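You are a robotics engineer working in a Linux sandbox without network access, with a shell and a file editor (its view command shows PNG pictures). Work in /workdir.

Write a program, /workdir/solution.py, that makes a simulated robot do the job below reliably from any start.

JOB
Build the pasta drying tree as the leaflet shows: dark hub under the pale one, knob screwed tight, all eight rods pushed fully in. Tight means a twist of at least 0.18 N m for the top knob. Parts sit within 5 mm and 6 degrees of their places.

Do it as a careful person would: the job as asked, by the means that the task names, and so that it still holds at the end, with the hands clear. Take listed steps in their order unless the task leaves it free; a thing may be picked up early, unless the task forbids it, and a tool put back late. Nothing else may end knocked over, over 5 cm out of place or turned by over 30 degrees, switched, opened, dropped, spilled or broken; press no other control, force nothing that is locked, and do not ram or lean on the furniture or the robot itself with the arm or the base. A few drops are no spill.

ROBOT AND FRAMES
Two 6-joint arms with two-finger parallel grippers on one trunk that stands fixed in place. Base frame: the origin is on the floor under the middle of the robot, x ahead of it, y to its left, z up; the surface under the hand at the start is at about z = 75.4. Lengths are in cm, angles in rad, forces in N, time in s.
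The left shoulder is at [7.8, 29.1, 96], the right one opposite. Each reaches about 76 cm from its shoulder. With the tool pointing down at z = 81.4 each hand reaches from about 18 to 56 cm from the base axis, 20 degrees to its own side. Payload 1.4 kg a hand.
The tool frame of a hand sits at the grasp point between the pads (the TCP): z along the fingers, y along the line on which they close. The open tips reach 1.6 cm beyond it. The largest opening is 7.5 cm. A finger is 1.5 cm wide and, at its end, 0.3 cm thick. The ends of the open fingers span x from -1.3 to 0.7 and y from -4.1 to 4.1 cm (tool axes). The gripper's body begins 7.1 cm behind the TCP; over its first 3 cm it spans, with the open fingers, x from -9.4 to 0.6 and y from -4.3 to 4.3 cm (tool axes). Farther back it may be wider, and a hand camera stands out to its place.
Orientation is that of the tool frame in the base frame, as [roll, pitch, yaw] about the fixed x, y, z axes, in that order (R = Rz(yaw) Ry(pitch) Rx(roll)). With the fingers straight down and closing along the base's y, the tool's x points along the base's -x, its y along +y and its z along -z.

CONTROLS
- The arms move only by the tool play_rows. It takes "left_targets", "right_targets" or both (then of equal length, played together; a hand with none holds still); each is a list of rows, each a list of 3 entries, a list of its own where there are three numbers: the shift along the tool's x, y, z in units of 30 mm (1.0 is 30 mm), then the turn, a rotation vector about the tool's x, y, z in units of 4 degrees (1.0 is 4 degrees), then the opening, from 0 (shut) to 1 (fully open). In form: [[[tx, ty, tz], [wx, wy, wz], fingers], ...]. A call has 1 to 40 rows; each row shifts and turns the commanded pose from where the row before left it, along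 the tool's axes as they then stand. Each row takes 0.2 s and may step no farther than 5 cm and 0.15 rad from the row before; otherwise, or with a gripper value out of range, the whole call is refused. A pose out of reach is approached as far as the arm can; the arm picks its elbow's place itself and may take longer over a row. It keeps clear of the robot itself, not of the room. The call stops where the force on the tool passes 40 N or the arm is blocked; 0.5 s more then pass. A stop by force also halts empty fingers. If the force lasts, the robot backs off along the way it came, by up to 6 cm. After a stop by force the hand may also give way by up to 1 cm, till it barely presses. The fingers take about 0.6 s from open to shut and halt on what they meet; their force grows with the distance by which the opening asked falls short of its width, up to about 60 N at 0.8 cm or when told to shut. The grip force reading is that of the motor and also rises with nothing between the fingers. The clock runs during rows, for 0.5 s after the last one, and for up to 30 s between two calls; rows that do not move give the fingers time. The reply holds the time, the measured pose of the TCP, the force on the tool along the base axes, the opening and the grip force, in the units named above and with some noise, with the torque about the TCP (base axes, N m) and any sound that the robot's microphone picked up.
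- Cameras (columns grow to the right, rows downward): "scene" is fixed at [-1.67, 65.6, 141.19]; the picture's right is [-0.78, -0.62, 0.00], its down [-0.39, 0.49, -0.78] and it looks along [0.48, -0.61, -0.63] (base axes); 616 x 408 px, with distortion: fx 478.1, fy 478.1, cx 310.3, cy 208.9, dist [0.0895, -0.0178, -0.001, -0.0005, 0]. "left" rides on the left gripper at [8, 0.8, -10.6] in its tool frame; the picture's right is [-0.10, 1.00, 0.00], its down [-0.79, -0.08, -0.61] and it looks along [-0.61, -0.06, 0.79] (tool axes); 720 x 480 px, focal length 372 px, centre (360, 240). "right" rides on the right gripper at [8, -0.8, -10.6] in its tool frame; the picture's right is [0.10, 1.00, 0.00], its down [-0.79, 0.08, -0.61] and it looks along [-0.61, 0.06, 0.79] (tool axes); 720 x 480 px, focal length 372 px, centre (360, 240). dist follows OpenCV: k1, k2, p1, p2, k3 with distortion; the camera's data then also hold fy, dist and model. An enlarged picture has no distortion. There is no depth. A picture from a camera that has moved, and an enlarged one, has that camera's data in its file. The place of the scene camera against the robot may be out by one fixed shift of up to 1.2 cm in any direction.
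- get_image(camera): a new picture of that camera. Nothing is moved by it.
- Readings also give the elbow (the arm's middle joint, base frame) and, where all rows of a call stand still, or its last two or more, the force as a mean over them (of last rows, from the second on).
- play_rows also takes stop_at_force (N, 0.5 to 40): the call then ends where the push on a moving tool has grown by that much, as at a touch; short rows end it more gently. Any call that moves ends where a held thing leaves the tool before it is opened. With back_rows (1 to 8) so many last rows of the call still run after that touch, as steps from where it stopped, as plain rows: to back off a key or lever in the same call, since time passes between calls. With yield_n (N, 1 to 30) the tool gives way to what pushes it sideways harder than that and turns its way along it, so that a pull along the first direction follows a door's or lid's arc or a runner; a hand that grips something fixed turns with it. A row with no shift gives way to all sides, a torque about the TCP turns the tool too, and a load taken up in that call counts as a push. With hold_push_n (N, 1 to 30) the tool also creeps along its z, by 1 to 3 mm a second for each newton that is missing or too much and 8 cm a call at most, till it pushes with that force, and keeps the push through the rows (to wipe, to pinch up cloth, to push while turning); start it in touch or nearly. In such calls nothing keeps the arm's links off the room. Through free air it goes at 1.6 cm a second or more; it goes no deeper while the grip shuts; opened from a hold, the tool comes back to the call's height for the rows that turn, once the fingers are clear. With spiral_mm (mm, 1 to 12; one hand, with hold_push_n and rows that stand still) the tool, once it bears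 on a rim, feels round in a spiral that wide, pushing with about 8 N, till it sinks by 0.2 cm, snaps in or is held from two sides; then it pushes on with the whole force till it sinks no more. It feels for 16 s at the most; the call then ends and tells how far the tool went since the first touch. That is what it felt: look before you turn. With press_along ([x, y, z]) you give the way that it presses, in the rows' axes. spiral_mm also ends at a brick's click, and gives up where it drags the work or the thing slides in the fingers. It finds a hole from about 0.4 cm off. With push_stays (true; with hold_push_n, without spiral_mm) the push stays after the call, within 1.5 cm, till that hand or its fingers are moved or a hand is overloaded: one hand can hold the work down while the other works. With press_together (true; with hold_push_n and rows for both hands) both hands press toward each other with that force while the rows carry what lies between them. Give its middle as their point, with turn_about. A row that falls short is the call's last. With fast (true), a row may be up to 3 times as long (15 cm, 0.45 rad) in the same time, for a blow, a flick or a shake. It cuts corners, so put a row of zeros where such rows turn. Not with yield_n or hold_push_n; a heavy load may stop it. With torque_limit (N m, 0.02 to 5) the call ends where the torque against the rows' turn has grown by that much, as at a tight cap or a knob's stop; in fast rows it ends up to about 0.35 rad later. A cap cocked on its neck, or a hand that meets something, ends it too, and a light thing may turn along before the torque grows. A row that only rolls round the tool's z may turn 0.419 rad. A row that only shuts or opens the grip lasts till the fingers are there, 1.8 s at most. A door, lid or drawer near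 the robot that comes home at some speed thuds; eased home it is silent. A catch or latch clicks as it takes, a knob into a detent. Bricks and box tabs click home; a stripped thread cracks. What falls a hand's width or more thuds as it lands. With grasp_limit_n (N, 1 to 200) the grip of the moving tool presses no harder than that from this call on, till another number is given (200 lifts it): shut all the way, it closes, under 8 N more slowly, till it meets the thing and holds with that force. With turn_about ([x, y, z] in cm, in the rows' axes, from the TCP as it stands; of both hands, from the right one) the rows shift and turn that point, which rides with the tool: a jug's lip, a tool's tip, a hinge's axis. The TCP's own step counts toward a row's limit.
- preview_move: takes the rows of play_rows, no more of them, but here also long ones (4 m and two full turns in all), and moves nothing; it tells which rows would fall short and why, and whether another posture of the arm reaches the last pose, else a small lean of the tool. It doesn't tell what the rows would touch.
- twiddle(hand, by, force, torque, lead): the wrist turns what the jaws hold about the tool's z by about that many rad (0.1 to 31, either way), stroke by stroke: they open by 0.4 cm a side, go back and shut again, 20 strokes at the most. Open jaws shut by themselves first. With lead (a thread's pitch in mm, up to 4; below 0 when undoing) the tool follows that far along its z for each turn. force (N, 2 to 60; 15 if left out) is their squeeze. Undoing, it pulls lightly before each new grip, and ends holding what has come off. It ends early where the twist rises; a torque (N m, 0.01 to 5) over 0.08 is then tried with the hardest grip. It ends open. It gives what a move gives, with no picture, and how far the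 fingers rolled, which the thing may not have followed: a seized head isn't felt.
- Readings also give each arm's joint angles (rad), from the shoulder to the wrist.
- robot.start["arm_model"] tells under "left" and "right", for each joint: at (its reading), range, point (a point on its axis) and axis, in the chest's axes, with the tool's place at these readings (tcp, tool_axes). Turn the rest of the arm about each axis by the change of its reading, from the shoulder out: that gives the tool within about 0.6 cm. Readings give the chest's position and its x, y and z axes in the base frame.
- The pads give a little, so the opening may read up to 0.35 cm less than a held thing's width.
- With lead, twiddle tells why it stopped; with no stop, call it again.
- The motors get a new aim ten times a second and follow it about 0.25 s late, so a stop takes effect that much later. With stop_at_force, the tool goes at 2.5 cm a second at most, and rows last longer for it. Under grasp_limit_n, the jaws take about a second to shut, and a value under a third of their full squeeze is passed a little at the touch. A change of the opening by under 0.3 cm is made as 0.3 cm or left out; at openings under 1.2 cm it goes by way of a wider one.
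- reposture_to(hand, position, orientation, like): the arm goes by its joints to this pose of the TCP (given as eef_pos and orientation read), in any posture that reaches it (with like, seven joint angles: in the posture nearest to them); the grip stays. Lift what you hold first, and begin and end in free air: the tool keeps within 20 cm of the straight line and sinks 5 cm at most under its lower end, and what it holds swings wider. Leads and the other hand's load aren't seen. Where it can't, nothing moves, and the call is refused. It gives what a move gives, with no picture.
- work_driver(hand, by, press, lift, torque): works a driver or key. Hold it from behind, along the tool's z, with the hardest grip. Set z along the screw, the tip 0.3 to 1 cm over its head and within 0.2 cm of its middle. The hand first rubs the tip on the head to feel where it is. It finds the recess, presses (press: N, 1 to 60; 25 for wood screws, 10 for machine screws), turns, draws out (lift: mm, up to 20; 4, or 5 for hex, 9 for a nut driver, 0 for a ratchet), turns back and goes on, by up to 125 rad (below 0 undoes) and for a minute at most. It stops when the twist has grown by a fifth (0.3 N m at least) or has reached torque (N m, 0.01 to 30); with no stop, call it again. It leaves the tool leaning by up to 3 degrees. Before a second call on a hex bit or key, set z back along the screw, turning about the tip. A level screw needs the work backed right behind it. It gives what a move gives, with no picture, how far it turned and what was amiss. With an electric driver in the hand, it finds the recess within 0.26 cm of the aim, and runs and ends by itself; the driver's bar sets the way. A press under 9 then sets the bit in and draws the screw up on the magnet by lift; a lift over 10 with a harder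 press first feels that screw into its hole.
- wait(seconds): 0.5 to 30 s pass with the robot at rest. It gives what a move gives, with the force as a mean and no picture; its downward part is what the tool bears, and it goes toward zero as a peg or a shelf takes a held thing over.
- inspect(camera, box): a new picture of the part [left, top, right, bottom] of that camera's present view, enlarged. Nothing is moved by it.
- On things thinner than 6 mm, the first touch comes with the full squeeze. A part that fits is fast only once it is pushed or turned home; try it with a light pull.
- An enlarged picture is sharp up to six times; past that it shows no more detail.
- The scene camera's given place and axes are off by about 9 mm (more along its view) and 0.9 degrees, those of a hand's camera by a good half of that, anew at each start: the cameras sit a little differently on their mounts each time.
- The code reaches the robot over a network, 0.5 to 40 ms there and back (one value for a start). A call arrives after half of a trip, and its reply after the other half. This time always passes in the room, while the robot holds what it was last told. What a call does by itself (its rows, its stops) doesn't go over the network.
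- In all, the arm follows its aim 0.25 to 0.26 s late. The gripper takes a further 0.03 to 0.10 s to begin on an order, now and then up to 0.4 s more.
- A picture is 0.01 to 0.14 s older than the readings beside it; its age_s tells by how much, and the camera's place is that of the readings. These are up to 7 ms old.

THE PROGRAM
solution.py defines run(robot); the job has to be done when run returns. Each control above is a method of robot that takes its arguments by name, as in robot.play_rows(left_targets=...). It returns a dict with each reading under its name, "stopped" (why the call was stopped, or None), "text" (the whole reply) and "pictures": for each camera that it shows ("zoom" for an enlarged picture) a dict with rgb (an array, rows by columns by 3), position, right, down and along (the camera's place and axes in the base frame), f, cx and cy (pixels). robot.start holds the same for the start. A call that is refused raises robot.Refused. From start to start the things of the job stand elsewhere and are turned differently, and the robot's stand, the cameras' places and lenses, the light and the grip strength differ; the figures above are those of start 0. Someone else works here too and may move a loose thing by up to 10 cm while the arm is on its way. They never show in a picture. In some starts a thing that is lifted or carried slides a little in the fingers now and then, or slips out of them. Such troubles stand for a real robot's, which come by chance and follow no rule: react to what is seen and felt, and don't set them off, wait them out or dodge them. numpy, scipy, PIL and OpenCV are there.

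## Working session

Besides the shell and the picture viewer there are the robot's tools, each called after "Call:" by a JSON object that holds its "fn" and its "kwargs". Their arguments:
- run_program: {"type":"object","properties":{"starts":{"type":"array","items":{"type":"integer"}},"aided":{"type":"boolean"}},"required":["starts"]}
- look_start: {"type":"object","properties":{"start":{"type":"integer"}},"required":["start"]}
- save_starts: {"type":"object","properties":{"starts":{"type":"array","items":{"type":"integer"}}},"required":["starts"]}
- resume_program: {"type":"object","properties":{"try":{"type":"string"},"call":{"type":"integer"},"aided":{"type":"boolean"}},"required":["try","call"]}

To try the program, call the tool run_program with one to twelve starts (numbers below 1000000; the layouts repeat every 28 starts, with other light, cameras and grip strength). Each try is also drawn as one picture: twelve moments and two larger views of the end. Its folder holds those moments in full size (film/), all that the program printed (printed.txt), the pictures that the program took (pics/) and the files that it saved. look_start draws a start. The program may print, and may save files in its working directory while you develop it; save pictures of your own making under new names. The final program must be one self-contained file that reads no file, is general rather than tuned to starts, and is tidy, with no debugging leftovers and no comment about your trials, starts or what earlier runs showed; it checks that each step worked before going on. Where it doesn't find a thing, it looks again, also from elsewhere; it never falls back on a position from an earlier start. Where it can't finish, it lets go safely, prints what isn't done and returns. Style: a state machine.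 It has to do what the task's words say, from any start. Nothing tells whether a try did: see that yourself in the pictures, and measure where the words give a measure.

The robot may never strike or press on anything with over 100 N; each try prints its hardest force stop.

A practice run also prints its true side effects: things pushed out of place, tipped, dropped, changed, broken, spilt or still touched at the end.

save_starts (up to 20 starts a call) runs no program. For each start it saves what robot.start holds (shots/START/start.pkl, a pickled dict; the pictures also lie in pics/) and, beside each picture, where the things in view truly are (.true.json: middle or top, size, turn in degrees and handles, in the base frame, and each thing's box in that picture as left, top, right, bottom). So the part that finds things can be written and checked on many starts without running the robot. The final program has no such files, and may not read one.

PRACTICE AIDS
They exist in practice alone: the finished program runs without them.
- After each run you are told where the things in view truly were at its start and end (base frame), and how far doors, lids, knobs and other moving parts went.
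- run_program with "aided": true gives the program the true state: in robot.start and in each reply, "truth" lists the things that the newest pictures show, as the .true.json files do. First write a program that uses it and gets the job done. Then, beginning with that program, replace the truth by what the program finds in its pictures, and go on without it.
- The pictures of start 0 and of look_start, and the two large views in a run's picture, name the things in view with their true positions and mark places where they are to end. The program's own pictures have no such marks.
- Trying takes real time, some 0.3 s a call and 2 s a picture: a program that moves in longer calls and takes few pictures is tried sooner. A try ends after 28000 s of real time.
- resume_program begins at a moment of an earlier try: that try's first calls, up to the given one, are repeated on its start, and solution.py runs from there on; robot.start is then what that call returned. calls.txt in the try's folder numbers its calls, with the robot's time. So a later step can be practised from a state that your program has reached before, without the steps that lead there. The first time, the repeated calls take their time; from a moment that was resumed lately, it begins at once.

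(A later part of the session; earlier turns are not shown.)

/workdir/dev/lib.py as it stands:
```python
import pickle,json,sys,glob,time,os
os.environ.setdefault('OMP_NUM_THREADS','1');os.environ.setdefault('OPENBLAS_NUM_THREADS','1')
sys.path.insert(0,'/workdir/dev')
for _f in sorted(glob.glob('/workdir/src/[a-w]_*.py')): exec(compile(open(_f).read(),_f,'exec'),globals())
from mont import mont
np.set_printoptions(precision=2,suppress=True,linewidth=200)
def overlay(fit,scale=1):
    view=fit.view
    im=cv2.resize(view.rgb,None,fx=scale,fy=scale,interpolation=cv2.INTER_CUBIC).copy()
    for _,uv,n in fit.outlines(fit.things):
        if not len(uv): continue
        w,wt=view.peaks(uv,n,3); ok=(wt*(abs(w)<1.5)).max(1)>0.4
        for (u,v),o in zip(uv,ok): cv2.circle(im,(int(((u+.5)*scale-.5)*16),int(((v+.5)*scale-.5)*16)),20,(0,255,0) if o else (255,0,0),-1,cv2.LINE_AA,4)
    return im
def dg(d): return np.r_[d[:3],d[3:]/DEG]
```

```bash
cd /workdir; cat src/b_shapes*; cat dev/xd.py; cat dev/xj.py
```

```text
# ---------------------------------------------------------------- the shapes of things

EDGE_STEP = 0.04
BOARD_Z, BOARD_THICK, BOARD_HALF = 76.6, 1.2, (16.0, 38.0)
COLLAR_TOP, SOCKET_DEPTH = 4.7, 3.5
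SHOULDER, SPIGOT_TOP, STUD_TOP = 21.5, 27.1, 28.5
HUB_HALF, HUB_THICK, HOLE_DEPTH = 2.8, 2.8, 1.8
ROD_HALF, KNOB_HALF = 8.0, 1.6
LEAFLET_LEAN = 24 * DEG
RING = np.array([rz(k * 18 * DEG)[:2, 0] for k in range(20)])
STAND = shift(10.0, -32.0)
NOTCHES = [pose(ry(90 * DEG), (-6.0, s * (21.5 + 4.2 * k), 1.5)) for s in (1, -1) for k in range(4)]
RACK_PLACES = [pose(ry(90 * DEG), (x, s * (21.5 + 2.1 * k), 1.5)) for x in (-6.0, -4.4) for s in (1, -1) for k in range(7)]


def square(half, half_y=None):
    return np.array([[1, 1], [-1, 1], [-1, -1], [1, -1]]) * (half, half_y or half)


def level(outline, z):
    return np.c_[outline, np.full(len(outline), z)]


def box(x0, x1, y0, y1, z0, z1):
    return np.array(list(itertools.product((x0, x1), (y0, y1), (z0, z1))), float)


class Shape:
    """A rigid thing: its sharp edges, its round flanks, the solids that hide them and its bulk.

    A slender thing also has a shaft: its bare ends (height, outward direction) and points round its girth.
    The depth doubts say by what share its size in a picture may mislead: seen from afar, and in the camera's own hand.
    """

    def __init__(self):
        self.points, self.tangents, self.corners = np.zeros((3, 0, 3))
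        self.counts = np.zeros(0, int)
        self.tubes, self.solids, self.blocks, self.shaft = [], [], [], None
        self.depth_doubts = 0.003, 0.003

    def add(self, points, tangents):
        self.points = np.vstack([self.points, points])
        self.tangents = np.vstack([self.tangents, tangents])
        self.counts = np.r_[self.counts, np.arange(len(points)) - len(points) // 2]

    def line(self, a, b):
        length = norm(b - a)
        trim = min(0.12, 0.3 * length)
        s = np.arange(trim, length - trim, EDGE_STEP)[:, None]
        self.add(a + s * unit(b - a), np.tile(unit(b - a), (len(s), 1)))

    def loop(self, corners):
        for a, b in zip(corners, np.roll(corners, -1, 0)):
            self.line(a, b)

    def circle(self, T, radius):
        a = np.arange(0, 2 * math.pi, EDGE_STEP / radius)
        ring = np.c_[np.cos(a), np.sin(a), 0 * a]
        self.add(apply(T, radius * ring), cross(UP, ring) @ T[:3, :3].T)

    def solid(self, corners):
        self.corners = np.vstack([self.corners, corners])
        middle = corners.mean(0)
        planes = np.unique(ConvexHull(corners).equations.round(6), axis=0)
        self.solids.append((middle, norm(corners - middle).max(), planes))

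    def block(self, middle, half_x, half_y, half_z, radius=0.0):
        self.blocks.append((shift(*middle), (half_x - radius, half_y - radius, half_z, radius)))

    def prism(self, outline, z0, z1, ends=(True, True), radius=0.0):
        low, high = level(outline, z0), level(outline, z1)
        for a, b in zip(low, high):
            self.line(a, b)
        for ring in itertools.compress((low, high), ends):
            self.loop(ring)
        self.solid(np.vstack([low, high]))
        self.block((*outline.mean(0), (z0 + z1) / 2), *np.ptp(outline, axis=0) / 2, (z1 - z0) / 2, radius)

    def tube(self, z0, z1, r0, r1, ends=(True, True)):
        self.tubes.append((z0, z1, r0, r1))
        self.solid(np.vstack([level(r0 * RING, z0), level(r1 * RING, z1)]))
        self.block((0, 0, (z0 + z1) / 2), r0, r0, (z1 - z0) / 2, r0)
        for z, r in itertools.compress(((z0, r0), (z1, r1)), ends):
            self.circle(shift(z=z), r)

    def balls(self):
        """Balls (x, y, z, radius) that fill the bulk."""
        balls = []
        for T, (x, y, z, radius) in self.blocks:
            halves = np.array([x + radius, y + radius, z])
            r = halves.min()
            rows = [np.linspace(r - h, h - r, 1 + math.ceil(1.5 * (h - r) / r)) for h in halves]
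            balls.append(level(apply(T, list(itertools.product(*rows))), r))
        return np.vstack(balls)

    def edges(self, eye, angle):
        """Edge samples about `angle` apart as seen from `eye`: points and tangents."""
        rays = self.points - eye
        seen = norm(cross(self.tangents, rays)) / np.square(rays).sum(1)
        every = 2 ** np.round(np.log2(np.clip(angle / (EDGE_STEP * seen + 1e-9), 1, 512))).astype(int)
        keep = self.counts % every == 0
        out = [(self.points[keep], self.tangents[keep])]
        reach, bearing = math.hypot(eye[0], eye[1]), math.atan2(eye[1], eye[0])
        for z0, z1, r0, r1 in self.tubes:
            c = (r0 + (r1 - r0) * (eye[2] - z0) / (z1 - z0)) / max(reach, 1e-6)
            for sign in (-1, 1) if abs(c) < 0.95 else ():
                a = bearing + sign * math.acos(c)
                low, high = [np.array([r * math.cos(a), r * math.sin(a), z]) for z, r in ((z0, r0), (z1, r1))]
                n = round(math.acos(min(1.0, unit(low - eye) @ unit(high - eye))) / angle)
                p = low + (np.arange(n)[:, None] + 0.5) / max(n, 1) * (high - low)
                out.append((p, np.tile(unit(high - low), (n, 1))))
        return [np.vstack(column) for column in zip(*out)]

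    def hides(self, eye, points, margin):
        hidden = np.zeros(len(points), bool)
        rays = points - eye
        lengths = np.square(rays).sum(1)
        for middle, radius, planes in self.solids:
            t = np.clip(rays @ (middle - eye) / lengths, 0, 1)
            near = np.flatnonzero(norm(eye - middle + t[:, None] * rays) < radius + 0.3)
            if len(near):
                slope = rays[near] @ planes[:, :3].T
                t = (margin - planes[:, :3] @ eye - planes[:, 3]) / np.where(np.abs(slope) < 1e-9, 1e-9, slope)
                enter, leave = np.where(slope < 0, t, 0.0).max(1), np.where(slope >= 0, t, 1.0).min(1)
                hidden[near] |= np.maximum(enter, 0.0) < np.minimum(leave, 1.0)
        return hidden


def board_shape():
    shape = Shape()
    shape.prism(square(15.85, 37.92), -BOARD_THICK, 0, (False, True))
    shape.prism(square(2.5) + STAND[:2, 3], 0, 2.97)
    for x, y in itertools.product((-11.5, -0.5), (-27.8, 27.8)):
        shape.prism(square(0.4, 7.8) + (x, y), 0, 1.0, (False, True))
    return shape


def surroundings_shape():
    """The table, the chairs at its sides and the leaflet that leans behind the board, in the board's frame."""
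    shape = Shape()
    shape.block((79.5, 0, -BOARD_THICK - 20), 100, 46, 20)
    for y in (-86, 86):
        shape.block((79.5, y, 0), 100, 20, 25)
    shape.blocks.append((shift(26.6, 0, 12.0) @ pose(ry(LEAFLET_LEAN)), (0.3, 21.2, 14.6, 0.0)))
    return shape


def pedestal_shape():
    """The robot's stand: the slab and the mast that hide things, and the bulk that it keeps its hands from."""
    shape = Shape()
    shape.solid(box(-7, 14.5, -44, 44, 80, 84.5))
    shape.solid(box(-8, -2, -3, 3, 84.5, 150))
    shape.block((-10, 0, 56), 27.3, 44.6, 30.7)
    for y in (-30, 30):
        shape.block((6, y, 90), 7, 7, 11.6, 7)
    return shape


def base_shape():
    shape = Shape()
    shape.tube(0, 2.6, 8.8, 8.8)
    shape.tube(2.6, COLLAR_TOP, 2.4, 2.4)
    shape.loop(level(square(1.125), COLLAR_TOP))
    return shape


def post_shape():
    shape = Shape()
    shape.prism(square(0.9), 0, SHOULDER)
    shape.prism(square(0.6), SHOULDER, SPIGOT_TOP - 0.1, (False, True))
    shape.tube(SPIGOT_TOP, STUD_TOP - 0.05, 0.25, 0.25, (False, True))
    shape.shaft = [(0.0, -1)], 0.9 * RING / np.abs(RING).max(1, keepdims=True)
    return shape


def hub_shape(twist):
    shape = Shape()
    a, b, h = HUB_HALF, HUB_HALF - 0.8, HUB_THICK / 2
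    shape.prism(np.array([[a, b], [b, a], [-b, a], [-a, b], [-a, -b], [-b, -a], [b, -a], [a, -b]]), -h, h, radius=1.0)
    for z in (-h, h):
        shape.loop(level(square(0.76), z) @ rz(twist).T)
    for k in range(4):
        shape.circle(pose(rz(k * 90 * DEG)) @ pose(ry(90 * DEG), (a, 0, 0)), 0.615)
    return shape


def knob_shape():
    shape = Shape()
    shape.tube(-KNOB_HALF, 0.0, 1.6, 1.6)
    shape.tube(0.0, 0.64, 1.53, 1.6, (False, False))
    shape.tube(0.64, 1.44, 1.6, 1.14, (False, True))
    shape.circle(shift(z=-KNOB_HALF), 0.42)
    return shape


def rod_shape():
    shape = Shape()
    shape.tube(0.13 - ROD_HALF, ROD_HALF - 0.13, 0.5, 0.5, (False, False))
    shape.shaft = [(s * (ROD_HALF - 0.05), s) for s in (-1, 1)], 0.5 * RING
    shape.depth_doubts = 0.08, 0.03
    return shape


def upright(period, step):
    return [rz(a * DEG) for a in range(0, period, step)]


def lying(period, step):
    return [R @ ry(90 * DEG) for R in upright(period, step)]


def pinch(tilt, height, short):
    """The tool's pose in a part's frame, with the TCP that much short of the part's axis."""
    return pose(aim(0, tilt), (0, 0, height)) @ shift(z=-short)


class Kind:
    """A sort of part: how it looks and lies, its symmetries, and the (cost, tool pose) pairs by which it is held."""

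    def __init__(self, shape, colour, rests, step, reversible, width, newtons, grips):
        self.shape, self.colour, self.rests = shape, colour, rests
        self.width, self.weight, self.grips = width, newtons, grips
        self.spins = np.array([pose(R @ flip) for flip in [np.eye(3), DOWN][:1 + reversible] for R in upright(360, step)])
        self.turns = np.array([1, 1, step == 90])
        self.middle, self.tip = (shape.corners.min(0) + shape.corners.max(0)) / 2, shape.corners[:, 2].min() * UP


PEDESTAL = pedestal_shape()
BASE = Kind(base_shape(), None, upright(90, 15), 90, False, 4.8, 17.0, [])
POST = Kind(post_shape(), (0.0, 0.56, 0.02), lying(360, 4), 90, False, 1.8, 0.55,
            [(abs(tilt - 78) / 40 + abs(z - 14) / 10, pinch(tilt, z, 0.0)) for tilt in range(-116, 117, 8) if abs(tilt) > 55
             for z in (10, 12, 14, 16, 18)])
DARK_HUB, PALE_HUB = [Kind(hub_shape(twist * DEG), colour, upright(90, 10) + lying(180, 15), 90, True, 2 * HUB_HALF, 0.45,
                           [(0.0, pinch(tilt, 0.3, 0.8)) for tilt in range(-90, 91, 3)])
                      for twist, colour in ((0, (-0.55, 0.41, -0.07)), (45, POST.colour))]
KNOB = Kind(knob_shape(), DARK_HUB.colour, [np.eye(3), DOWN] + lying(360, 30), 15, False, 2 * KNOB_HALF, 0.15,
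            [(0.0, pinch(tilt, 0, 0.6)) for tilt in range(-180, 180, 6)]
            + [(1.0, pinch(tilt, -0.6, 1.1)) for tilt in range(126, 148, 3)])
ROD = Kind(rod_shape(), POST.colour, lying(180, 5), 15, True, 1.0, 0.09,
           [(abs(z) / 10, pinch(tilt, z, 0.4)) for tilt in range(42, 139, 6) for z in (-3.5, -2.5, -1.2, 0, 1.2, 2.5, 3.5, 6.5)
            if z > (tilt - 135) / 3]
           + [(1.0 + abs(z) / 10, pinch(tilt, z, 1.3)) for tilt in range(54, 127, 12) for z in (-2.5, 0, 2.5, 5)])

FINGER_CUTS = np.array([[-5.5, -9.4, 0.3, 2.6], [-4.9, -6.6, 0.3, 2.4], [-1.04, -3.1, 0.1, 0.75], [1.6, -0.8, 0.0, 0.28]])
FINGER_FRONT = 0.65


@functools.lru_cache(None)
def hand_shape(gap):
    """What the hand hides from its camera. FINGER_CUTS holds z, back edge, inner and outer face."""
    shape = Shape()
    rings = [box(back, FINGER_FRONT, inner + gap / 2, outer + gap / 2, z, z) for z, back, inner, outer in FINGER_CUTS]
    for s, i in itertools.product((1, -1), range(3)):
        shape.solid(np.vstack(rings[i:i + 2]) * (1, s, 1))
    shape.solid(box(-9.4, FINGER_FRONT, -2.6 - gap / 2, 2.6 + gap / 2, -7.2, -5.5))
    shape.solid(box(-9.4, FINGER_FRONT, -4.4, 4.4, -10.1, -7.1))
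    return shape


def open_fingers_shape():
    shape = Shape()
    outline = np.array([[0.65, 0, 1.6], [0.65, 0.276, 1.6], [0.65, 0.743, -1.04], [0.65, 2.35, -4.9]])
    back = np.array([[-0.93, 0, 1.3], [-4.49, 0.227, -2.6]])
    for s, edge in itertools.product((1, -1), (outline, back)):
        edge = (edge + (0, OPENING / 2, 0)) * (1, s, 1)
        for a, b in zip(edge, edge[1:]):
            shape.line(a, b)
    return shape


@functools.lru_cache(None)
def hand_balls(gap):
    """Balls (x, y, z, radius) that fill the gripper, its camera and the wrist, in the tool's frame."""
    balls = []
    for z in (1.35, 0.5, -0.4, -1.4, -2.6, -4.2):
        back, thick = [np.interp(z, FINGER_CUTS[:, 0], FINGER_CUTS[:, k]) for k in (1, 3)]
        r = max(0.2, thick / 2)
        balls += [(x, s * (gap / 2 + r), z, r) for x in np.linspace(back + r, FINGER_FRONT - r, 4) for s in (1, -1)]
    balls += [(x, y, -7.8, 2.2) for x in (-7.4, -4.4, -1.4) for y in (-2.8, 0, 2.8)]
    balls += [(x, y, -6.2, 0.8) for x in (-8.7, 0.0) for y in np.linspace(-1, 1, 5) * max(3.6, 1.8 + gap / 2)]
    balls += [(-4.4, 0, z, 3.0) for z in (-11.5, -14.0, -16.6, -19.0)]
    balls += [(x, 0, -11.8, 0.9) for x in (0.0, 1.7, 3.4, 5.1, 6.8)] + [(8.6, 0.4, -11.4, 1.7), (8.6, -0.4, -11.4, 1.7)]
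    return np.array(balls)


def arm_balls(side, q):
    """Balls that fill the links from the shoulder to the wrist."""
    _, points, axes = chain(side, q)
    t = np.linspace(0, 1, 6)[:, None]
    upper, fore = points[1] + t * (points[2] - points[1]), points[2] + t * (points[3] - points[2])
    motor = points[4] - 6.3 * SIDE[side] * axes[4]
    return level(np.vstack([upper, fore, (points[3] + motor) / 2, motor]), 4.2)


# drops parts on purpose while they are carried
_bring=Job.bring;DROPPED=set();DR=[None]
def bring(g,arm,T):
    p=arm.held
    if DR[0] is None: DR[0]=np.random.default_rng(int(g.robot.start['pictures']['scene']['rgb'].sum()))
    if p and p not in DROPPED:
        DROPPED.add(p)
        if DR[0].random()<(1.0 if p.kind is ROD else 0.5):
            q,=arm.postures([T]);g.make_way(arm,arm.bulk(q))
            corners=route(arm.q,q,arm.rest,arm.clearance(),1.2,g.rng)
            rows=arm.led(arm.paced(corners));frac=DR[0].choice([0,0.15,0.4,0.8]);n=int(frac*len(rows))
            if n: arm.play(rows[:n])
            arm.open_to(p.kind.width+1.2);g.call('wait',seconds=1.0);arm.shut();g.call('wait',seconds=1.0);g.robot.get_image(camera='scene')
            print('!! DROPPED',p.name,frac,'from',p.T[:3,3],[(t['centre'],t['yaw'],t['tilt']) for t in g.robot.all if p.name.split()[0 if 'hub' in p.name or 'rod' in p.name else -1] in t['name'] and (p.kind is not ROD or abs(t['yaw'])>1 or abs(t['centre'][2]-78.1)>.05)])
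            arm.relax();raise Trouble('a move was cut short: dropped')
    _bring(g,arm,T)
Job.bring=bring
_choose=Job.choose
Job.choose=lambda s:State.FINISH if sum(p.fitted for p in s.parts)>=7 else _choose(s)
PATIENCE=30
def truth_line(g,part=None):
    T=g.robot.__dict__.get('all')
    if not T: return ''
    keep=[t for t in T if 'board' not in t['name'] and 'leaflet' not in t['name'] and ('rod' not in t['name'] and (part is None or any(p.name in t['name'] for p in (part,part.host or part,g.base))) or 'rod' in t['name'] and t['centre'][2]>80 and (part is None or part.known and norm(np.array(t['centre'])-part.T[:3,3])<6))]
    return ' T:'+' '.join(f"{t['name'].split()[-1 if 'hub' not in t['name'] else 0][:4]}{t['centre']}y{t['yaw']:.0f}t{t['tilt']}".replace(' ','') for t in keep)
def wrap(cls,name,after):
    f=getattr(cls,name)
    def g(self,*a,**k):
        r=f(self,*a,**k);print('>',name,after(self,r,*a));return r
    setattr(cls,name,g)
wrap(Job,'approach',lambda g,r,arm,p,h:f"{r} doubt {norm(p.doubt()):.3f} err{dg(offset(p.home,p.T))}{truth_line(g,p)}")
wrap(Job,'feed',lambda g,r,arm,p,*a:f"err{dg(offset(p.home,p.T))}{truth_line(g,p)}")
wrap(Job,'squeeze',lambda g,r,arm,p,s:f"left {r:.2f}{truth_line(g,p)}")
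wrap(Job,'seen_in_seat',lambda g,r,p:f"{p.name} {r} "+(f"h {p.height:.2f}+-{p.doubt_of_height():.2f}" if r else '')+truth_line(g,p))
wrap(Job,'stroke',lambda g,r,arm,grips:f"{r} n{len(grips)} turns {g.turns:.2f}{truth_line(g,g.knob)}")
wrap(Job,'take',lambda g,r,arm,p,grip:f"{p.name} {arm.side} z{arm.T[:3,2]}")
wrap(Job,'spot',lambda g,r,v,p,*a:f"{p.name} {r} "+(f"{apply(p.T,p.kind.middle)} z{p.T[:3,2]}" if r else ''))
def logged(state):
    f=getattr(Job,state.name.lower())
    def g(self):
        if state.name not in('CHOOSE','VERIFY'):
            if not os.path.exists('start.pkl'): pickle.dump(start_of(self),open('start.pkl','wb'))
            open(f'snap_{CALLS[0]}.pkl','wb').write(globals()['state'](self));open(f'snap_{CALLS[0]}.txt','w').write(state.name)
            print(f"== {state.name} {self.part and self.part.name} call {CALLS[0]} t{self.reply['clock']:.0f} wall {time.time()-T0:.0f}"+(truth_line(self) if state.name in('RECOVER','FINISH','SURVEY') else ''))
        try: return f(self)
        except Trouble as e: print('!! TROUBLE',state.name,e);raise
        except Exception: print('!! ERROR');traceback.print_exc(file=sys.stdout);raise
    setattr(Job,state.name.lower(),g)
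for s_ in State:
    if s_ is not State.DONE: logged(s_)
def experiment(robot):
    if robot.start['clock']<1: return Job(robot).run()
    run,call,*stop=open('/workdir/dev/resume.txt').read().split();g=restore(Job,robot,run,call)
    if stop:
        c=Job.choose
        Job.choose=lambda s:State.DONE if sum(p.fitted for p in s.parts)>=int(stop[0]) else c(s)
    g.steps=0;g.run(State[open(f'/workdir/runs/{run}/snap_{call}.txt').read()])
```

```bash
cd /workdir; cat src/f_arm*; cat src/e_plan*
```

```text
# ---------------------------------------------------------------- driving the arms

FRICTION = np.array([0.17, 0.33, 0.25, 0.25, 0.27, 0.2]) * DEG
STIFFNESS = np.array([8000.0, 8000.0, 8000.0, 1000.0, 1000.0, 1000.0])
WIGGLE = (1.5, 1.5, -1.3, -1.3, 0.0)
TREMBLE = (*np.repeat([2.7, -2.2, 1.8, -1.45, 1.15, -0.85, 0.6], 2), 0.0)


class Trouble(Exception):
    """A step did not work."""


def read_posture(reply, side):
    """The joint angles, sharpened by the finer reading of the tool's pose."""
    q = np.delete(reply[side + "_joint angles"], 2)
    T = pose(Rotation.from_euler("xyz", reply[side + "_orientation"]).as_matrix(), reply[side + "_eef_pos"])
    trust = np.array([0.04, 0.04, 0.04, 0.8, 0.8, 0.8])
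    J = jacobian(side, q) * trust[:, None]
    return q + np.linalg.solve(J.T @ J + np.eye(6), J.T @ (trust * offset(fk(side, q), T)))


class Arm(Hand):
    """One arm: what it was last told, how far friction makes its joints trail that, and what it holds."""

    def __init__(self, rig, side):
        super().__init__(rig.belief, side, read_posture(rig.reply, side))
        self.rig, self.aimed, self.opening, self.held = rig, self.q.copy(), 1.0, None
        self.bias = np.zeros(6)
        self.mount = true_mount(side, rig.reply["pictures"][side])
        self.rest = ik(side, pose(aim(0, 25), (27, -31 * SIDE[side], 101)))
        self.aside = self.rest - (55 * DEG, 0, 0, 0, 0, 0)

    def reading(self, name):
        return np.array(self.rig.reply[f"{self.side}_{name}"])

    def balls(self, q, gap=None):
        hand = hand_balls(round(self.gap if gap is None else gap, 1))
        return np.vstack([placed(self.at(q), hand), arm_balls(self.side, q)])

    def bulk(self, q):
        load = [placed(self.at(q) @ self.held.local, self.held.shape.balls)] if self.held else []
        return np.vstack([self.balls(q)] + load)

    def clearance(self, busy=()):
        """The arm's clearance as a function of its posture: from the other arm too, also at its `busy` postures."""
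        other = self.rig.other(self)
        balls = np.vstack([other.balls(other.q)] + [other.balls(q, OPENING) for q in busy])
        read = np.vstack([read_balls(other.side, q) for q in (other.q, *busy)])
        room = self.rig.room([self.held], balls)
        return lambda q: min(room.clearance(self.bulk(q)), own_room(self.side, q) + 1.0,
                             space_between(read_balls(self.side, q), read) + 2.0)

    def rows(self, commands):
        poses = [fk(self.side, q) for q in (self.aimed, *commands)]
        steps = [offset(a, b) for a, b in zip(poses, poses[1:])]
        return [[(d[:3] / 3).tolist(), (d[3:] / (4 * DEG)).tolist(), self.opening] for d in steps]

    def relax(self, done=False):
        """Commands the arm to be where it is, unless the robot has done so by itself."""
        q, T = self.q.copy(), fk(self.side, self.q)
        if not done:
            self.rig.call("reposture_to", hand=self.side, position=T[:3, 3].tolist(), like=np.insert(q, 2, 0).tolist(),
                          orientation=Rotation.from_matrix(T[:3, :3]).as_euler("xyz").tolist())
        self.aimed = q

    def play(self, commands, **options):
        self.rig.play({self: commands}, **options)

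    def strain(self, q, force, point, torque=np.zeros(3)):
        """How far the soft joints have to be commanded beyond q to exert a force at a point and a torque (N cm)."""
        _, points, axes = chain(self.side, self.true_angles(q))
        return (cross(axes, point - apply(self.end_errors()[0], points)) @ force + axes @ torque) / STIFFNESS

    def command(self, q):
        """What holds the arm and its load at q."""
        if self.held is None:
            return q + self.bias
        return q + self.bias + self.strain(q, self.held.kind.weight * UP, apply(self.at(q) @ self.held.local, self.held.kind.middle))

    def led(self, postures):
        """Commands that lead each moving joint by as much as it will trail."""
        lead, last, commands = np.clip(self.aimed - self.command(self.q), -FRICTION, FRICTION), self.q, []
        for q in postures:
            moves = np.abs(q - last) > 0.1 * DEG
            lead, last = np.where(moves, np.sign(q - last) * FRICTION, lead), np.where(moves, q, last)
            commands.append(self.command(last) + lead)
        return commands

    def shaken(self, command, pattern):
        """A tremble about a command, upward first, that frees the joints from friction and hardly moves the TCP."""
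        J = fk(self.side, command)[:3, :3] @ jacobian(self.side, command)[:3]
        swing = min((FRICTION * (1, *signs) for signs in itertools.product((1, -1), repeat=5)), key=lambda d: norm(J @ d))
        return [command + k * math.copysign(1, J[2] @ swing) * swing for k in pattern]

    def paced(self, corners):
        """Rows along straight lines between postures, slow at both ends."""
        rows = [corners[0]]
        for a, b in zip(corners, corners[1:]):
            t, length = 0.0, travel(a, b)
            while t < length:
                speed = np.abs(jacobian(self.side, rows[-1]) @ (b - a) / length)
                step = min(3.6 / norm(speed[:3]), 0.115 / (norm(speed[3:]) + 1e-9), 6.0)
                t = min(length, t + min(step, 1.5 + 0.6 * t, 0.7 + 0.5 * (length - t)))
                rows.append(a + (b - a) * t / length)
        return rows[1:] or corners[-1:]

    def postures(self, poses):
        postures = [self.posture(T) for T in poses]
        if any(q is None for q in postures):
            raise Trouble(f"a place is out of the {self.side} arm's reach")
        return postures

    def slide(self, T, step=1.2):
        """Goes to T in a straight line."""
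        self.play(self.led(self.postures(between(self.T, T, step))))

    def settle(self, T, point=(0, 0, 0), within=0.15):
        """Comes to rest at T, till that point of the tool's frame is so near its place."""
        for _ in range(3):
            *way, q = self.postures(between(self.T, T))
            self.play([self.command(p) for p in way] + self.shaken(self.command(q), TREMBLE))
            if norm(offset(self.T, T)[:3]) > 0.9:
                raise Trouble(f"something is in the {self.side} hand's way")
            self.bias = self.bias + 0.6 * (q - self.q)
            if norm(apply(self.T, point) - apply(T, point)) < within:
                break

    def go(self, goal):
        """Goes to a posture by a way that keeps clear of everything."""
        ways = (route(self.q, goal, self.rest, self.clearance(), margin, self.rig.rng) for margin in (2.0, 1.2))
        corners = next(filter(None, ways), None)
        if corners is None:
            raise Trouble(f"no clear way for the {self.side} arm")
        self.bias = self.bias * math.exp(-travel(self.q, goal) / 20)
        self.play(self.led(self.paced(corners)))

    def retire(self, balls=()):
        """Goes to rest, or farther aside where that would be near something or near these balls."""
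        self.go(self.rest if self.rig.room([self.held], balls).clearance(self.bulk(self.rest)) > 5 else self.aside)

    def open_to(self, gap):
        self.opening = min(1.0, gap / OPENING)
        self.play([self.aimed])

    def shut(self, newtons=200):
        self.opening = 0.0
        self.play([self.aimed], grasp_limit_n=newtons)


class Rig:
    """The robot with its cameras, and the things that it knows of."""

    def __init__(self, robot):
        self.robot, self.reply, self.belief = robot, robot.start, Belief()
        self.rng, self.failures = self.belief.rng, 0
        self.arms = [Arm(self, side) for side in SIDE]
        self.left, self.right = self.arms
        self.tripod = Frame(self.belief, "scene camera")
        self.tripod.put(None, given_pose(robot.start["pictures"]["scene"]), 1.0, 0.7)
        self.surroundings = surroundings_shape()
        self.board = Frame(self.belief, "board", board_shape())
        self.base, self.post = Part(self.belief, "base", BASE), Part(self.belief, "post", POST)
        self.hubs = [Part(self.belief, "dark hub", DARK_HUB), Part(self.belief, "pale hub", PALE_HUB)]
        self.knob = Part(self.belief, "knob", KNOB)
        self.rods = [Part(self.belief, f"rod {k + 1}", ROD) for k in range(8)]
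        self.small = [*self.hubs, self.knob]
        self.parts = [self.base, self.post, *self.small, *self.rods]

    @property
    def things(self):
        return [t for t in (self.board, *self.parts) if t.known]

    def other(self, arm):
        return self.left if arm is self.right else self.right

    def whim(self):
        """A random cost that makes other choices likely once a step has failed."""
        return 0.4 * min(self.failures, 4) * self.rng.random()

    def call(self, control, **arguments):
        try:
            self.reply = getattr(self.robot, control)(**arguments)
        except self.robot.Refused as refusal:
            raise Trouble(f"the robot refused: {refusal}")
        for arm in self.arms:
            arm.turn_to(read_posture(self.reply, arm.side))
            arm.gap = float(arm.reading("finger_gap"))

    def spaced(self, commands):
        """The same commands, with more between them where a row would be too long."""
        tracks = {arm: np.array([arm.aimed, *postures]) for arm, postures in commands.items()}
        steps = np.array([[offset(fk(arm.side, a), fk(arm.side, b)) for a, b in zip(track, track[1:])]
                          for arm, track in tracks.items()])
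        counts = np.maximum(norm(steps[..., :3]) / 4.5, norm(steps[..., 3:]) / 0.145).max(0).astype(int) + 1
        return {arm: [a + (b - a) * (k + 1) / n for a, b, n in zip(track, track[1:], counts) for k in range(n)]
                for arm, track in tracks.items()}

    def play(self, commands, **options):
        """Plays each arm's list of commanded postures, one a row."""
        commands = self.spaced(commands)
        for i in range(0, max(map(len, commands.values())), 40):
            rows = {arm.side + "_targets": arm.rows(postures[i:i + 40]) for arm, postures in commands.items()}
            self.call("play_rows", **rows, **options)
            for arm, postures in commands.items():
                arm.aimed = postures[i:i + 40][-1]
            why = self.reply["stopped"] or ("out of reach" in self.reply["text"] and "a place was out of reach")
            if why:
                for arm in commands:
                    arm.relax("commanded pose is now the measured one" in self.reply["text"])
                raise Trouble(f"a move was cut short: {why}")

    def in_reach(self, commands):
        rows = {arm.side + "_targets": arm.rows(postures) for arm, postures in commands.items()}
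        return "fall short" not in self.robot.preview_move(**rows)["text"]

    def clutter(self, but):
        return Room([(t.shape, t.T) for t in self.things if t is not but])

    def room(self, but, balls=()):
        shapes = [(t.shape, t.T) for t in self.things if t not in but]
        return Room(shapes + [(self.surroundings, self.board.T)] if shapes else [], balls)

    def view(self, arm, picture=None, around=()):
        """A picture from an arm's camera or (None) the scene's, enlarged around some points if given."""
        name = arm.side if arm else "scene"
        frame, mount = (arm, arm.mount) if arm else (self.tripod, np.eye(4))
        if len(around):
            first = self.robot.start["pictures"][name]
            P, size = apply(inv(frame.T @ mount), around), np.array(first["rgb"].shape[1::-1])
            uv = ((first["cx"], first["cy"]) + first["f"] * P[:, :2] / np.maximum(P[:, 2:], 1)).clip(0, size)
            half = size * np.clip(((np.ptp(uv, axis=0) + 30) / size).max(), 0.25, 1) / 2
            middle = ((uv.min(0) + uv.max(0)) / 2).clip(half, size - half)
            picture = self.robot.inspect(camera=name, box=[*map(float, middle - half), *map(float, middle + half)])
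            picture = picture["pictures"]["zoom"]
        elif picture is None:
            picture = self.robot.get_image(camera=name)["pictures"][name]
        return View(picture, frame, mount, self.arms)


# ---------------------------------------------------------------- keeping clear

LEVERS = np.array([45.0, 45.0, 35.0, 24.0, 19.0, 12.0])


def placed(T, balls):
    return np.c_[apply(T, balls[:, :3]), balls[:, 3]]


def space_between(a, b):
    squares = np.square(a[:, :3]).sum(1)[:, None] + np.square(b[:, :3]).sum(1) - 2 * a[:, :3] @ b[:, :3].T
    return (np.sqrt(np.abs(squares)) - a[:, 3:] - b[:, 3]).min(initial=np.inf)


def read_balls(side, q):
    """An arm's bulk by its readings alone, which is what the robot keeps its other arm from."""
    return np.vstack([placed(fk(side, q), hand_balls(3.0)), arm_balls(side, q)])


class Room:
    """The bulk of some (shape, pose) pairs and of some balls."""

    def __init__(self, shapes, balls=()):
        blocks = [(inv(T @ place)[:3], size) for shape, T in shapes for place, size in shape.blocks]
        self.into, self.sizes = np.reshape([b[0] for b in blocks], (-1, 3, 4)), np.reshape([b[1] for b in blocks], (-1, 4))
        self.balls = np.reshape(balls, (-1, 4))

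    def clearance(self, balls):
        P = np.abs(self.into[:, :, :3] @ balls[:, :3].T + self.into[:, :, 3:]) - self.sizes[:, :3, None]
        flat = np.hypot(np.maximum(P[:, 0], 0), np.maximum(P[:, 1], 0)) + np.minimum(P[:, :2].max(1), 0)
        flat -= self.sizes[:, 3:]
        apart = np.hypot(np.maximum(flat, 0), np.maximum(P[:, 2], 0)) + np.minimum(np.maximum(flat, P[:, 2]), 0)
        return min((apart - balls[:, 3]).min(initial=np.inf), space_between(balls, self.balls))


OWN_BODY = Room([(PEDESTAL, np.eye(4))])


def own_room(side, q):
    """How far the hand is from the robot's own body."""
    return OWN_BODY.clearance(placed(fk(side, q), hand_balls(OPENING)[30:]))


def travel(a, b):
    return norm((a - b) * LEVERS)


def route(start, goal, rest, clearance, margin, rng):
    """Postures from start to goal between which the clearance keeps the margin, or None."""
    ends = [(q, clearance(q) - 0.15) for q in (start, goal)]

    def spare(q):
        if leeway(q) < min(0.03, leeway(start), leeway(goal)) - 0.001:
            return -1.0
        return clearance(q) - min([margin] + [c + 0.12 * travel(q, end) for end, c in ends])

    def passable(a, b):
        t, length = 0.0, travel(a, b)
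        while t < length:
            room = spare(a + (b - a) * t / length)
            if room < 0:
                return False
            t += max(0.8, 0.6 * room)
        return True

    nodes, checked = [start, goal], {}
    for attempt in range(10):
        points = np.array(nodes)
        costs = travel(points[:, None], points) + 3.0
        while True:
            for (i, j), fine in checked.items():
                costs[i, j] = costs[j, i] = costs[i, j] if fine else np.inf
            distances, before = dijkstra(costs, indices=1, return_predecessors=True)
            if np.isinf(distances[0]):
                break
            path = [0]
            while path[-1] != 1:
                path.append(before[path[-1]])
            for i, j in zip(path, path[1:]):
                if (i, j) not in checked:
                    checked[i, j] = passable(nodes[i], nodes[j])
                if not checked[i, j]:
                    break
            else:
                return [nodes[i] for i in path]
        for _ in range(24):
            q = rng.dirichlet((0.5, 0.5, 0.3)) @ (start, goal, rest) + rng.normal(size=6) * (4 + 1.5 * attempt) / LEVERS
            if spare(q) > 0.3:
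                nodes.append(q)
    return None
```

```bash
cd /workdir; cat src/i_fit* src/c_belief*
```

```text
# ---------------------------------------------------------------- fitting one part to another

TOLERATED_DOUBTS = (0.1, 0.13, 0.2)


def patch(T, half, heights):
    """Points round the z axis of T."""
    return apply(T, np.vstack([level(square(half), z) for z in heights]))


class Fitter(Handler):
    """Lines a held part up with its seat, pushes it home and checks how it sits."""

    def tool_for(self, part, height):
        """The tool's pose that has the held part so far out of its seat."""
        return part.home @ shift(z=height) @ inv(part.local)

    def mouth(self, part):
        return part.home @ shift(*part.kind.tip) @ shift(z=part.depth)

    def dip(self, part):
        """How steeply a camera best looks down on the part's seat, in degrees."""
        return {POST: 35, ROD: 60}.get(part.kind, 0)

    def sway(self, degrees=0.5):
        """Allows for the play of the post in its socket and for a nudge of the base."""
        self.base.loosen((0.1, 0.1, 0), (0, 0, 0.5))
        if self.post.fitted:
            self.post.loosen(0.01, (degrees, degrees, 0.7))

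    def spring_back(self):
        """Believes the post upright again, as it is when nothing touches the tree."""
        if self.post.fitted:
            self.post.put(self.base, self.post.seat, (0.03, 0.03, 0.1), (0.3, 0.3, 1.5))
        self.sway()

    def approach(self, arm, part, tolerated):
        """Moves the part's tip to just before the mouth of its seat. Returns whether the cameras agree on that."""
        for _ in range(4):
            goal = self.tool_for(part, part.depth + 0.6)
            arm.settle(goal, apply(part.local, part.kind.tip))
            own, around = self.look(arm, part, part.host, around=[]), patch(self.mouth(part), 2.5, (-4, 5))
            seen = self.look(self.other(arm), part, part.host, around=around)
            if norm(part.doubt()) > TOLERATED_DOUBTS[0] or part not in seen:
                seen += self.look(None, part, part.host, around=around)
            if part not in seen + own * (tolerated == TOLERATED_DOUBTS[-1]) or part.host not in seen + own:
                break
            if norm(offset(goal, self.tool_for(part, part.depth + 0.6))[:3]) < 0.25:
                return norm(part.doubt()) < tolerated
        return False

    def align(self, arm, part):
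        """Lines the part up before its seat; the other hand's camera watches, from another side if doubt remains."""
        helper, seated, tried = self.other(arm), self.tool_for(part, 0.0), []
        busy = arm.postures([seated, self.tool_for(part, part.depth / 2), seated @ shift(z=-STANDOFF)])
        across, found = self.mouth(part)[:3, 3] - (arm.T @ arm.mount)[:3, 3], False
        for tolerated in TOLERATED_DOUBTS:
            with contextlib.suppress(Trouble):
                points = patch(self.mouth(part), 1.5, (-1, 2))
                helper.go(self.vantage(helper, points, 18, self.dip(part), but=tried, busy=busy, across=unit(across)))
                tried.append(helper.T[:3, 3])
            part.loosen((0.08, 0.02, 0.08), (0.2, 0.2 if part.shape.shaft else 3.0, 0.2), np.zeros(3))
            for eye in (helper, None):
                found |= part.host in self.look(eye, part.host, part, around=patch(self.mouth(part), 3, (-7, 7)))
                ready = found and (part.doubt_of_height() < 0.35 or tolerated == TOLERATED_DOUBTS[-1])
                if ready:
                    break
            if ready and self.approach(arm, part, tolerated):
                return
            across = part.doubt() if ready else part.T[:3, 2]
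        raise Trouble(f"the {part.name} could not be lined up")

    def feed(self, arm, part, newtons, step, bottom, until=-0.2):
        """Feeds the part along its seat's axis with up to that much force; caught above the bottom, it feels round."""
        force, probes, aside, home = 0.0, 0, np.zeros(3), part.home
        for _ in range(40):
            height, probe = part.height, 0.3 * (force > 1.5) * (part.height > bottom) * rz(2.4 * probes)[:, 0]
            aside = 0.6 * (aside - (1, 1, 0) * (apply(inv(home), part.tip) - part.kind.tip)).clip(-0.7, 0.7)
            q, = arm.postures([moved(self.tool_for(part, max(height - step, -0.3)), home[:3, :3] @ (aside + probe))])
            arm.play(arm.shaken(arm.command(q) + arm.strain(q, -force * home[:3, 2], part.tip), WIGGLE))
            stuck, probes = height - part.height < step / 3, probes + probe.any()
            if part.height < until or stuck and force >= newtons and (not probe.any() or probes > 6):
                break
            force = min(newtons, force + 1.5) if stuck else max(0.0, force - 1.5)
        arm.play([arm.command(arm.q)])

    def back_out(self, arm, part):
        """Draws a held part that is at its seat out of it."""
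        x, y, z = offset(part.home, part.T)[:3]
        if math.hypot(x, y) < 2.0 and -1.0 < z < part.depth + HOVER - 0.5:
            arm.slide(moved(arm.T, (part.depth + HOVER - z) * part.home[:3, 2]), 0.6)

    def seen_in_seat(self, part):
        """Looks whether the part is in its seat, and how far out of it it stands."""
        height, tried, seen = np.clip(part.height, 0, part.depth) if part.known else 0.5, [], False
        ends = part.shape.corners[:, 2]
        self.spring_back()
        for play in (1.0, 2.0, 2.0):
            if not seen:
                part.put(part.host, part.seat @ shift(z=height), (0.03, 0.03, 0.5), 0.5 * part.kind.turns)
                part.loosen(0, play * (part.kind is ROD), apply(part.seat, part.kind.tip))
            eye, points = None, patch(part.T, 1.8, (ends.min() - 1.0, ends.max() + 0.5))
            with contextlib.suppress(Trouble):
                eye = self.watch(points, max(19.0, 1.25 * np.ptp(ends)), self.dip(part), but=tried, across=part.T[:3, 2])
                tried.append(eye.T[:3, 3])
            seen |= part in self.look(eye, part.host, part, around=np.vstack([points, patch(self.mouth(part), 4, (-6, 1))]))
            if seen and part.doubt_of_height() < 0.2:
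                break
        if not seen:
            part.lose()
        return seen


# ---------------------------------------------------------------- what is believed about where things are


class Belief:
    """One Gaussian over the errors of both arms' readings and of every thing's pose."""

    def __init__(self):
        self.x, self.cov, self.rng = np.zeros(0), np.zeros((0, 0)), np.random.default_rng(1)

    def enrol(self, sigmas):
        slot = slice(len(self.x), len(self.x) + len(sigmas))
        self.x = np.r_[self.x, np.zeros(len(sigmas))]
        self.cov = block_diag(self.cov, np.diag(np.square(sigmas)))
        return slot

    def fade(self, slot, keep, sigmas):
        """Keeps that share of what is known about the slot and adds fresh doubt."""
        self.x[slot] *= keep
        self.cov[slot] *= keep
        self.cov[:, slot] *= keep
        self.cov[slot, slot] += np.diag(np.square(sigmas))

    def variance(self, slope):
        return slope @ self.cov @ slope

    def learn(self, slope, miss, sigma):
        """Takes in one measurement, which is `miss` more than was believed."""
        gain = self.cov @ slope / (self.variance(slope) + sigma ** 2)
        self.x, self.cov = self.x + gain * miss, self.cov - np.outer(gain, self.cov @ slope)


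class Frame:
    """An uncertain pose that rides on its parent frame."""

    def __init__(self, belief, name, shape=None):
        self.belief, self.name, self.shape = belief, name, shape
        self.slot = belief.enrol(np.zeros(6))
        self.parent = self.anchor = None

    def put(self, parent, local, cm, degrees):
        self.parent, self.anchor = parent, local
        self.belief.fade(self.slot, 0.0, spread(cm, degrees))

    def loosen(self, cm, degrees, pivot=None):
        """Allows for a move of about that size: along the frame's own axes, or the parent's about a pivot there."""
        C = np.eye(6) if pivot is None else carry(shift(*pivot * -1) @ self.local)
        self.belief.cov[self.slot, self.slot] += C * spread(cm, degrees) ** 2 @ C.T

    @property
    def known(self):
        return self.anchor is not None and (self.parent is None or self.parent.known)

    @property
    def local(self):
        return nudge(self.anchor, self.belief.x[self.slot])

    @property
    def T(self):
        return self.local if self.parent is None else self.parent.T @ self.local

    def slope(self):
        """The frame's nudge for a change of each of the belief's numbers."""
        J = np.zeros((6, len(self.belief.x))) if self.parent is None else carry(self.local) @ self.parent.slope()
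        J[:, self.slot] += np.eye(6)
        return J


class Part(Frame):
    """A part, and its place (seat) on another part (host), which it enters by `depth` against its own z axis."""

    def __init__(self, belief, name, kind):
        super().__init__(belief, name, kind.shape)
        self.kind, self.fitted, self.last = kind, False, None
        self.host, self.seat, self.depth = None, None, 0.0

    def assign(self, host, seat, depth):
        self.host, self.seat, self.depth = host, seat, depth

    def lose(self):
        """Forgets where the part is, but not where it was last."""
        self.last = self.T if self.known else self.last
        self.anchor, self.fitted = None, False

    @property
    def begun(self):
        return self.known and self.parent is self.host

    @property
    def home(self):
        return self.host.T @ self.seat

    @property
    def height(self):
        """How far the part is out of its seat."""
        return offset(self.home, self.T)[2]

    @property
    def place(self):
        """The part's middle in its parent's frame."""
        return apply(self.local, self.kind.middle)

    @property
    def tip(self):
        return apply(self.T, self.kind.tip)

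    def doubt(self):
        """How unsure the tip's place against the host is, as a step in the sideways direction that is known least."""
        J = carry(shift(*self.kind.tip)) @ (self.slope() - carry(inv(self.host.T) @ self.T) @ self.host.slope())
        values, vectors = np.linalg.eigh(J[:2] @ self.belief.cov @ J[:2].T)
        return self.T[:3, :2] @ vectors[:, 1] * math.sqrt(abs(values[1]))

    def doubt_of_height(self):
        return math.sqrt(abs(self.belief.cov[self.slot, self.slot][2, 2]))

    def hand_over(self, parent, cm, degrees):
        """Lets the part ride on another frame from where it is now."""
        self.put(parent, inv(parent.T) @ self.T, cm, degrees * self.kind.turns)

    def rename_axes(self, spin):
        """Turns the frame by one of the part's symmetries."""
        C, self.anchor = carry(spin), self.local @ spin
        self.belief.x[self.slot] = 0
        self.belief.cov[self.slot] = C @ self.belief.cov[self.slot]
        self.belief.cov[:, self.slot] = self.belief.cov[:, self.slot] @ C.T


class Hand:
    """The true pose of a hand: the joints' readings, corrected for their errors as the cameras show them."""

    MIDDLE = np.array([0.0, 0.6, 1.5, 0.6, 1.57, 0.0])
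    DRIFT = np.array([0.2, 0.25, 0.3, 0.35, 0.35, 0.35]) * DEG
    PLAY = 0.2 * DEG
    known = True
    KILOGRAMS = np.array([[1.0], [0.8], [0.4], [0.7]]) * (np.arange(6) < np.array([[2], [3], [5], [6]]))

    def __init__(self, belief, side, q):
        self.belief, self.side, self.q = belief, side, q
        self.gap, self.slack = OPENING, np.zeros(6)
        zeros, gains = np.array([1.5, 2.5, 3, 3, 3, 4]) * DEG, np.full(6, 0.006)
        sag, play = np.array([0, 0.08, 0.12, 0.4, 0.4, 0.4]) * DEG, np.array([0.15, 0.05, 0.05, 0.05, 0.1, 0.1]) * DEG
        self.joints = belief.enrol(np.r_[zeros, gains, sag, play, self.DRIFT])
        self.ends = belief.enrol(np.r_[spread(0.4, 0.3), spread(0.15, 0.4)])
        self.foot = shift(6.0, -30.0 * SIDE[side], 96.0)

    def turn_to(self, q):
        travel = q - self.q
        self.q, self.slack = q, np.clip(self.slack - travel / self.PLAY, -1, 1)
        keep = math.exp(-norm(travel) / 3 - (norm(travel) / 0.8) ** 2 - 0.001)
        self.belief.fade(slice(self.joints.stop - 6, self.joints.stop), keep, self.DRIFT * math.sqrt(1 - keep ** 2))

    def loosen(self, cm, degrees):
        """Allows for a passing error of the hand's pose of about that size."""
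        J, slot = jacobian(self.side, self.q), slice(self.joints.stop - 6, self.joints.stop)
        back = np.linalg.solve(J.T @ (J / spread(cm, degrees)[:, None] ** 2) + np.eye(6) / (2 * DEG) ** 2, np.eye(6))
        self.belief.cov[slot, slot] += back

    def error_terms(self, q):
        """For each joint: its zero, its gain, the weight that it bears, its play and its drift."""
        T, points, axes = chain(self.side, q)
        arms = np.array([points[2], points[3], points[4], apply(T, (-4.4, 0, -9))])[:, None] - points
        load = 0.098 * (self.KILOGRAMS * (arms[..., 0] * axes[:, 1] - arms[..., 1] * axes[:, 0])).sum(0)
        return np.array([np.ones(6), q - self.MIDDLE, load, self.slack, np.ones(6)])

    def true_angles(self, q):
        return q + (self.error_terms(q) * self.belief.x[self.joints].reshape(5, 6)).sum(0)

    def end_errors(self):
        """How the arm's foot and its tool are off."""
        ends = self.belief.x[self.ends]
        return nudge(self.foot, ends[:6]) @ inv(self.foot), nudge(np.eye(4), ends[6:])

    def at(self, q):
        foot, tool = self.end_errors()
        return foot @ fk(self.side, self.true_angles(q)) @ tool

    def posture(self, T, room=0.0):
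        """The readings at which the hand truly is at T, if it gets there with that much leeway."""
        foot, tool = self.end_errors()
        q = wanted = ik(self.side, inv(foot) @ T @ inv(tool))
        if wanted is None or leeway(wanted) < room - 0.15:
            return None
        for _ in range(2):
            q = q + wanted - self.true_angles(q)
        return q if leeway(q) >= room else None

    @property
    def T(self):
        return self.at(self.q)

    @property
    def shape(self):
        return hand_shape(round(self.gap, 1))

    def slope(self):
        J = np.zeros((6, len(self.belief.x)))
        true = self.true_angles(self.q)
        J[:, self.joints] = np.tile(jacobian(self.side, true), 5) * self.error_terms(self.q).ravel()
        J[:, self.ends] = np.hstack([carry(inv(self.foot) @ fk(self.side, true)), np.eye(6)])
        return J
```

```bash
cd /workdir; ls runs | tail -15; cat dev/p.sh dev/q.sh; cat dev/t30.py; cat dev/off.py
```

```text
027_start119
027_start120
027_start121
027_start122
027_start124
027_start126
027_start129
028_start130
028_start131
028_start135
028_start137
028_start138
028_start139
028_start141
028_start143
#!/bin/bash
# p.sh RUN from-call to-call [width]
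f=$(ls -d /workdir/runs/$1* | head -1)/printed.txt
awk -v a=${2:-0} -v b=${3:-99999} '/^  #[0-9]+/{n=substr($1,2)+0} n>=a&&n<=b' $f | grep -v '^\.\.\.\.' | sed 's/ board:[0-9/]*//; s/ play n/ n/; s/\[ */[/g; s/ *\]/]/g; s/  */ /g' | if [ -z "$RODS" ]; then sed 's/ rod [0-9]:[0-9/]*//g'; else cat; fi | cut -c1-${4:-200}
#!/bin/bash
# q.sh RUN [pattern] [width]
for d in /workdir/runs/$1*; do echo "### $(basename $d)"; awk '/^  #[0-9]+/{n=substr($1,2)+0} /^(==|!!|>|not in|the tree)/{print n": "$0}' $d/printed.txt | grep -E "${2:-!!}" | sed 's/\[ */[/g; s/ *\]/]/g; s/  */ /g' | cut -c1-${3:-150}; done
from off import *
import sys
g=snap(sys.argv[1],sys.argv[2]);p=g.part
print(p.name,p.known,p.T[:3,3].round(1),'home',p.home[:3,3].round(1))
for a in g.arms: print(a.side,'joint errs',((a.true_angles(a.q)-a.q)/DEG).round(1))
tg=g.target(p);src=g.source(p)
for a in g.arms:
    for name,st in(('src',src),('tgt',tg)):
        s=''
        for c,grip in p.kind.grips:
            l=st.least(a,grip);b=st.best(a,grip)[0]
            s+='.' if l==np.inf else 'x' if b==np.inf else str(min(9,int(b)))
        print(a.side.ljust(5),name,s)
"""Offline access to the state and picture at each view of a run: g,view=load(run,call)."""
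from lib import *
exec(open('/workdir/dev/harness.py').read().split('def run(robot)')[0].replace('Scout.examine=examine','').replace('Rig.call=call',''))
class Still:
    class Refused(Exception): pass
@functools.lru_cache(None)
def opened(run):
    d=glob.glob(f'/workdir/runs/{run}*')[0];views={}
    with open(d+'/views.pkl','rb') as f:
        while True:
            try: v=pickle.load(f);views[v[0]]=v
            except EOFError: break
    r=Still();r.start=pickle.load(open(d+'/start.pkl','rb'));cls=[c for c in globals().values() if isinstance(c,type) and issubclass(c,Rig)]
    g=max(cls,key=lambda c:len(c.__mro__))(r)
    files=[f for f in sorted(glob.glob(d+'/pics/*.png'),key=lambda f:int(os.path.basename(f).split('_')[0])) if not os.path.basename(f).startswith('000_')]
    return g,views,files
def load(run,call):
    g,views,files=opened(run);_,side,pic,blob,truth=views[call];unstate(g,zlib.decompress(blob));i=sorted(views).index(call)
    for f in files[i:]+files[:i]:
        rgb=np.ascontiguousarray(cv2.imread(f)[...,::-1])
        if zlib.crc32(rgb.tobytes())==pic['rgb']: break
    else: raise KeyError('no picture')
    g.truth=truth
    return g,g.view(getattr(g,side) if side else None,dict(pic,rgb=rgb))
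def show(ims,cols=2,w=720,labels=None): mont(ims,'/tmp/a.jpg',cols=cols,w=w,labels=labels or [str(i) for i in range(len(ims))])
def snap(run,tag):
    g,_,_=opened(run);unstate(g,open(glob.glob(f'/workdir/runs/{run}*')[0]+f'/snap_{tag}.pkl','rb').read());return g
```

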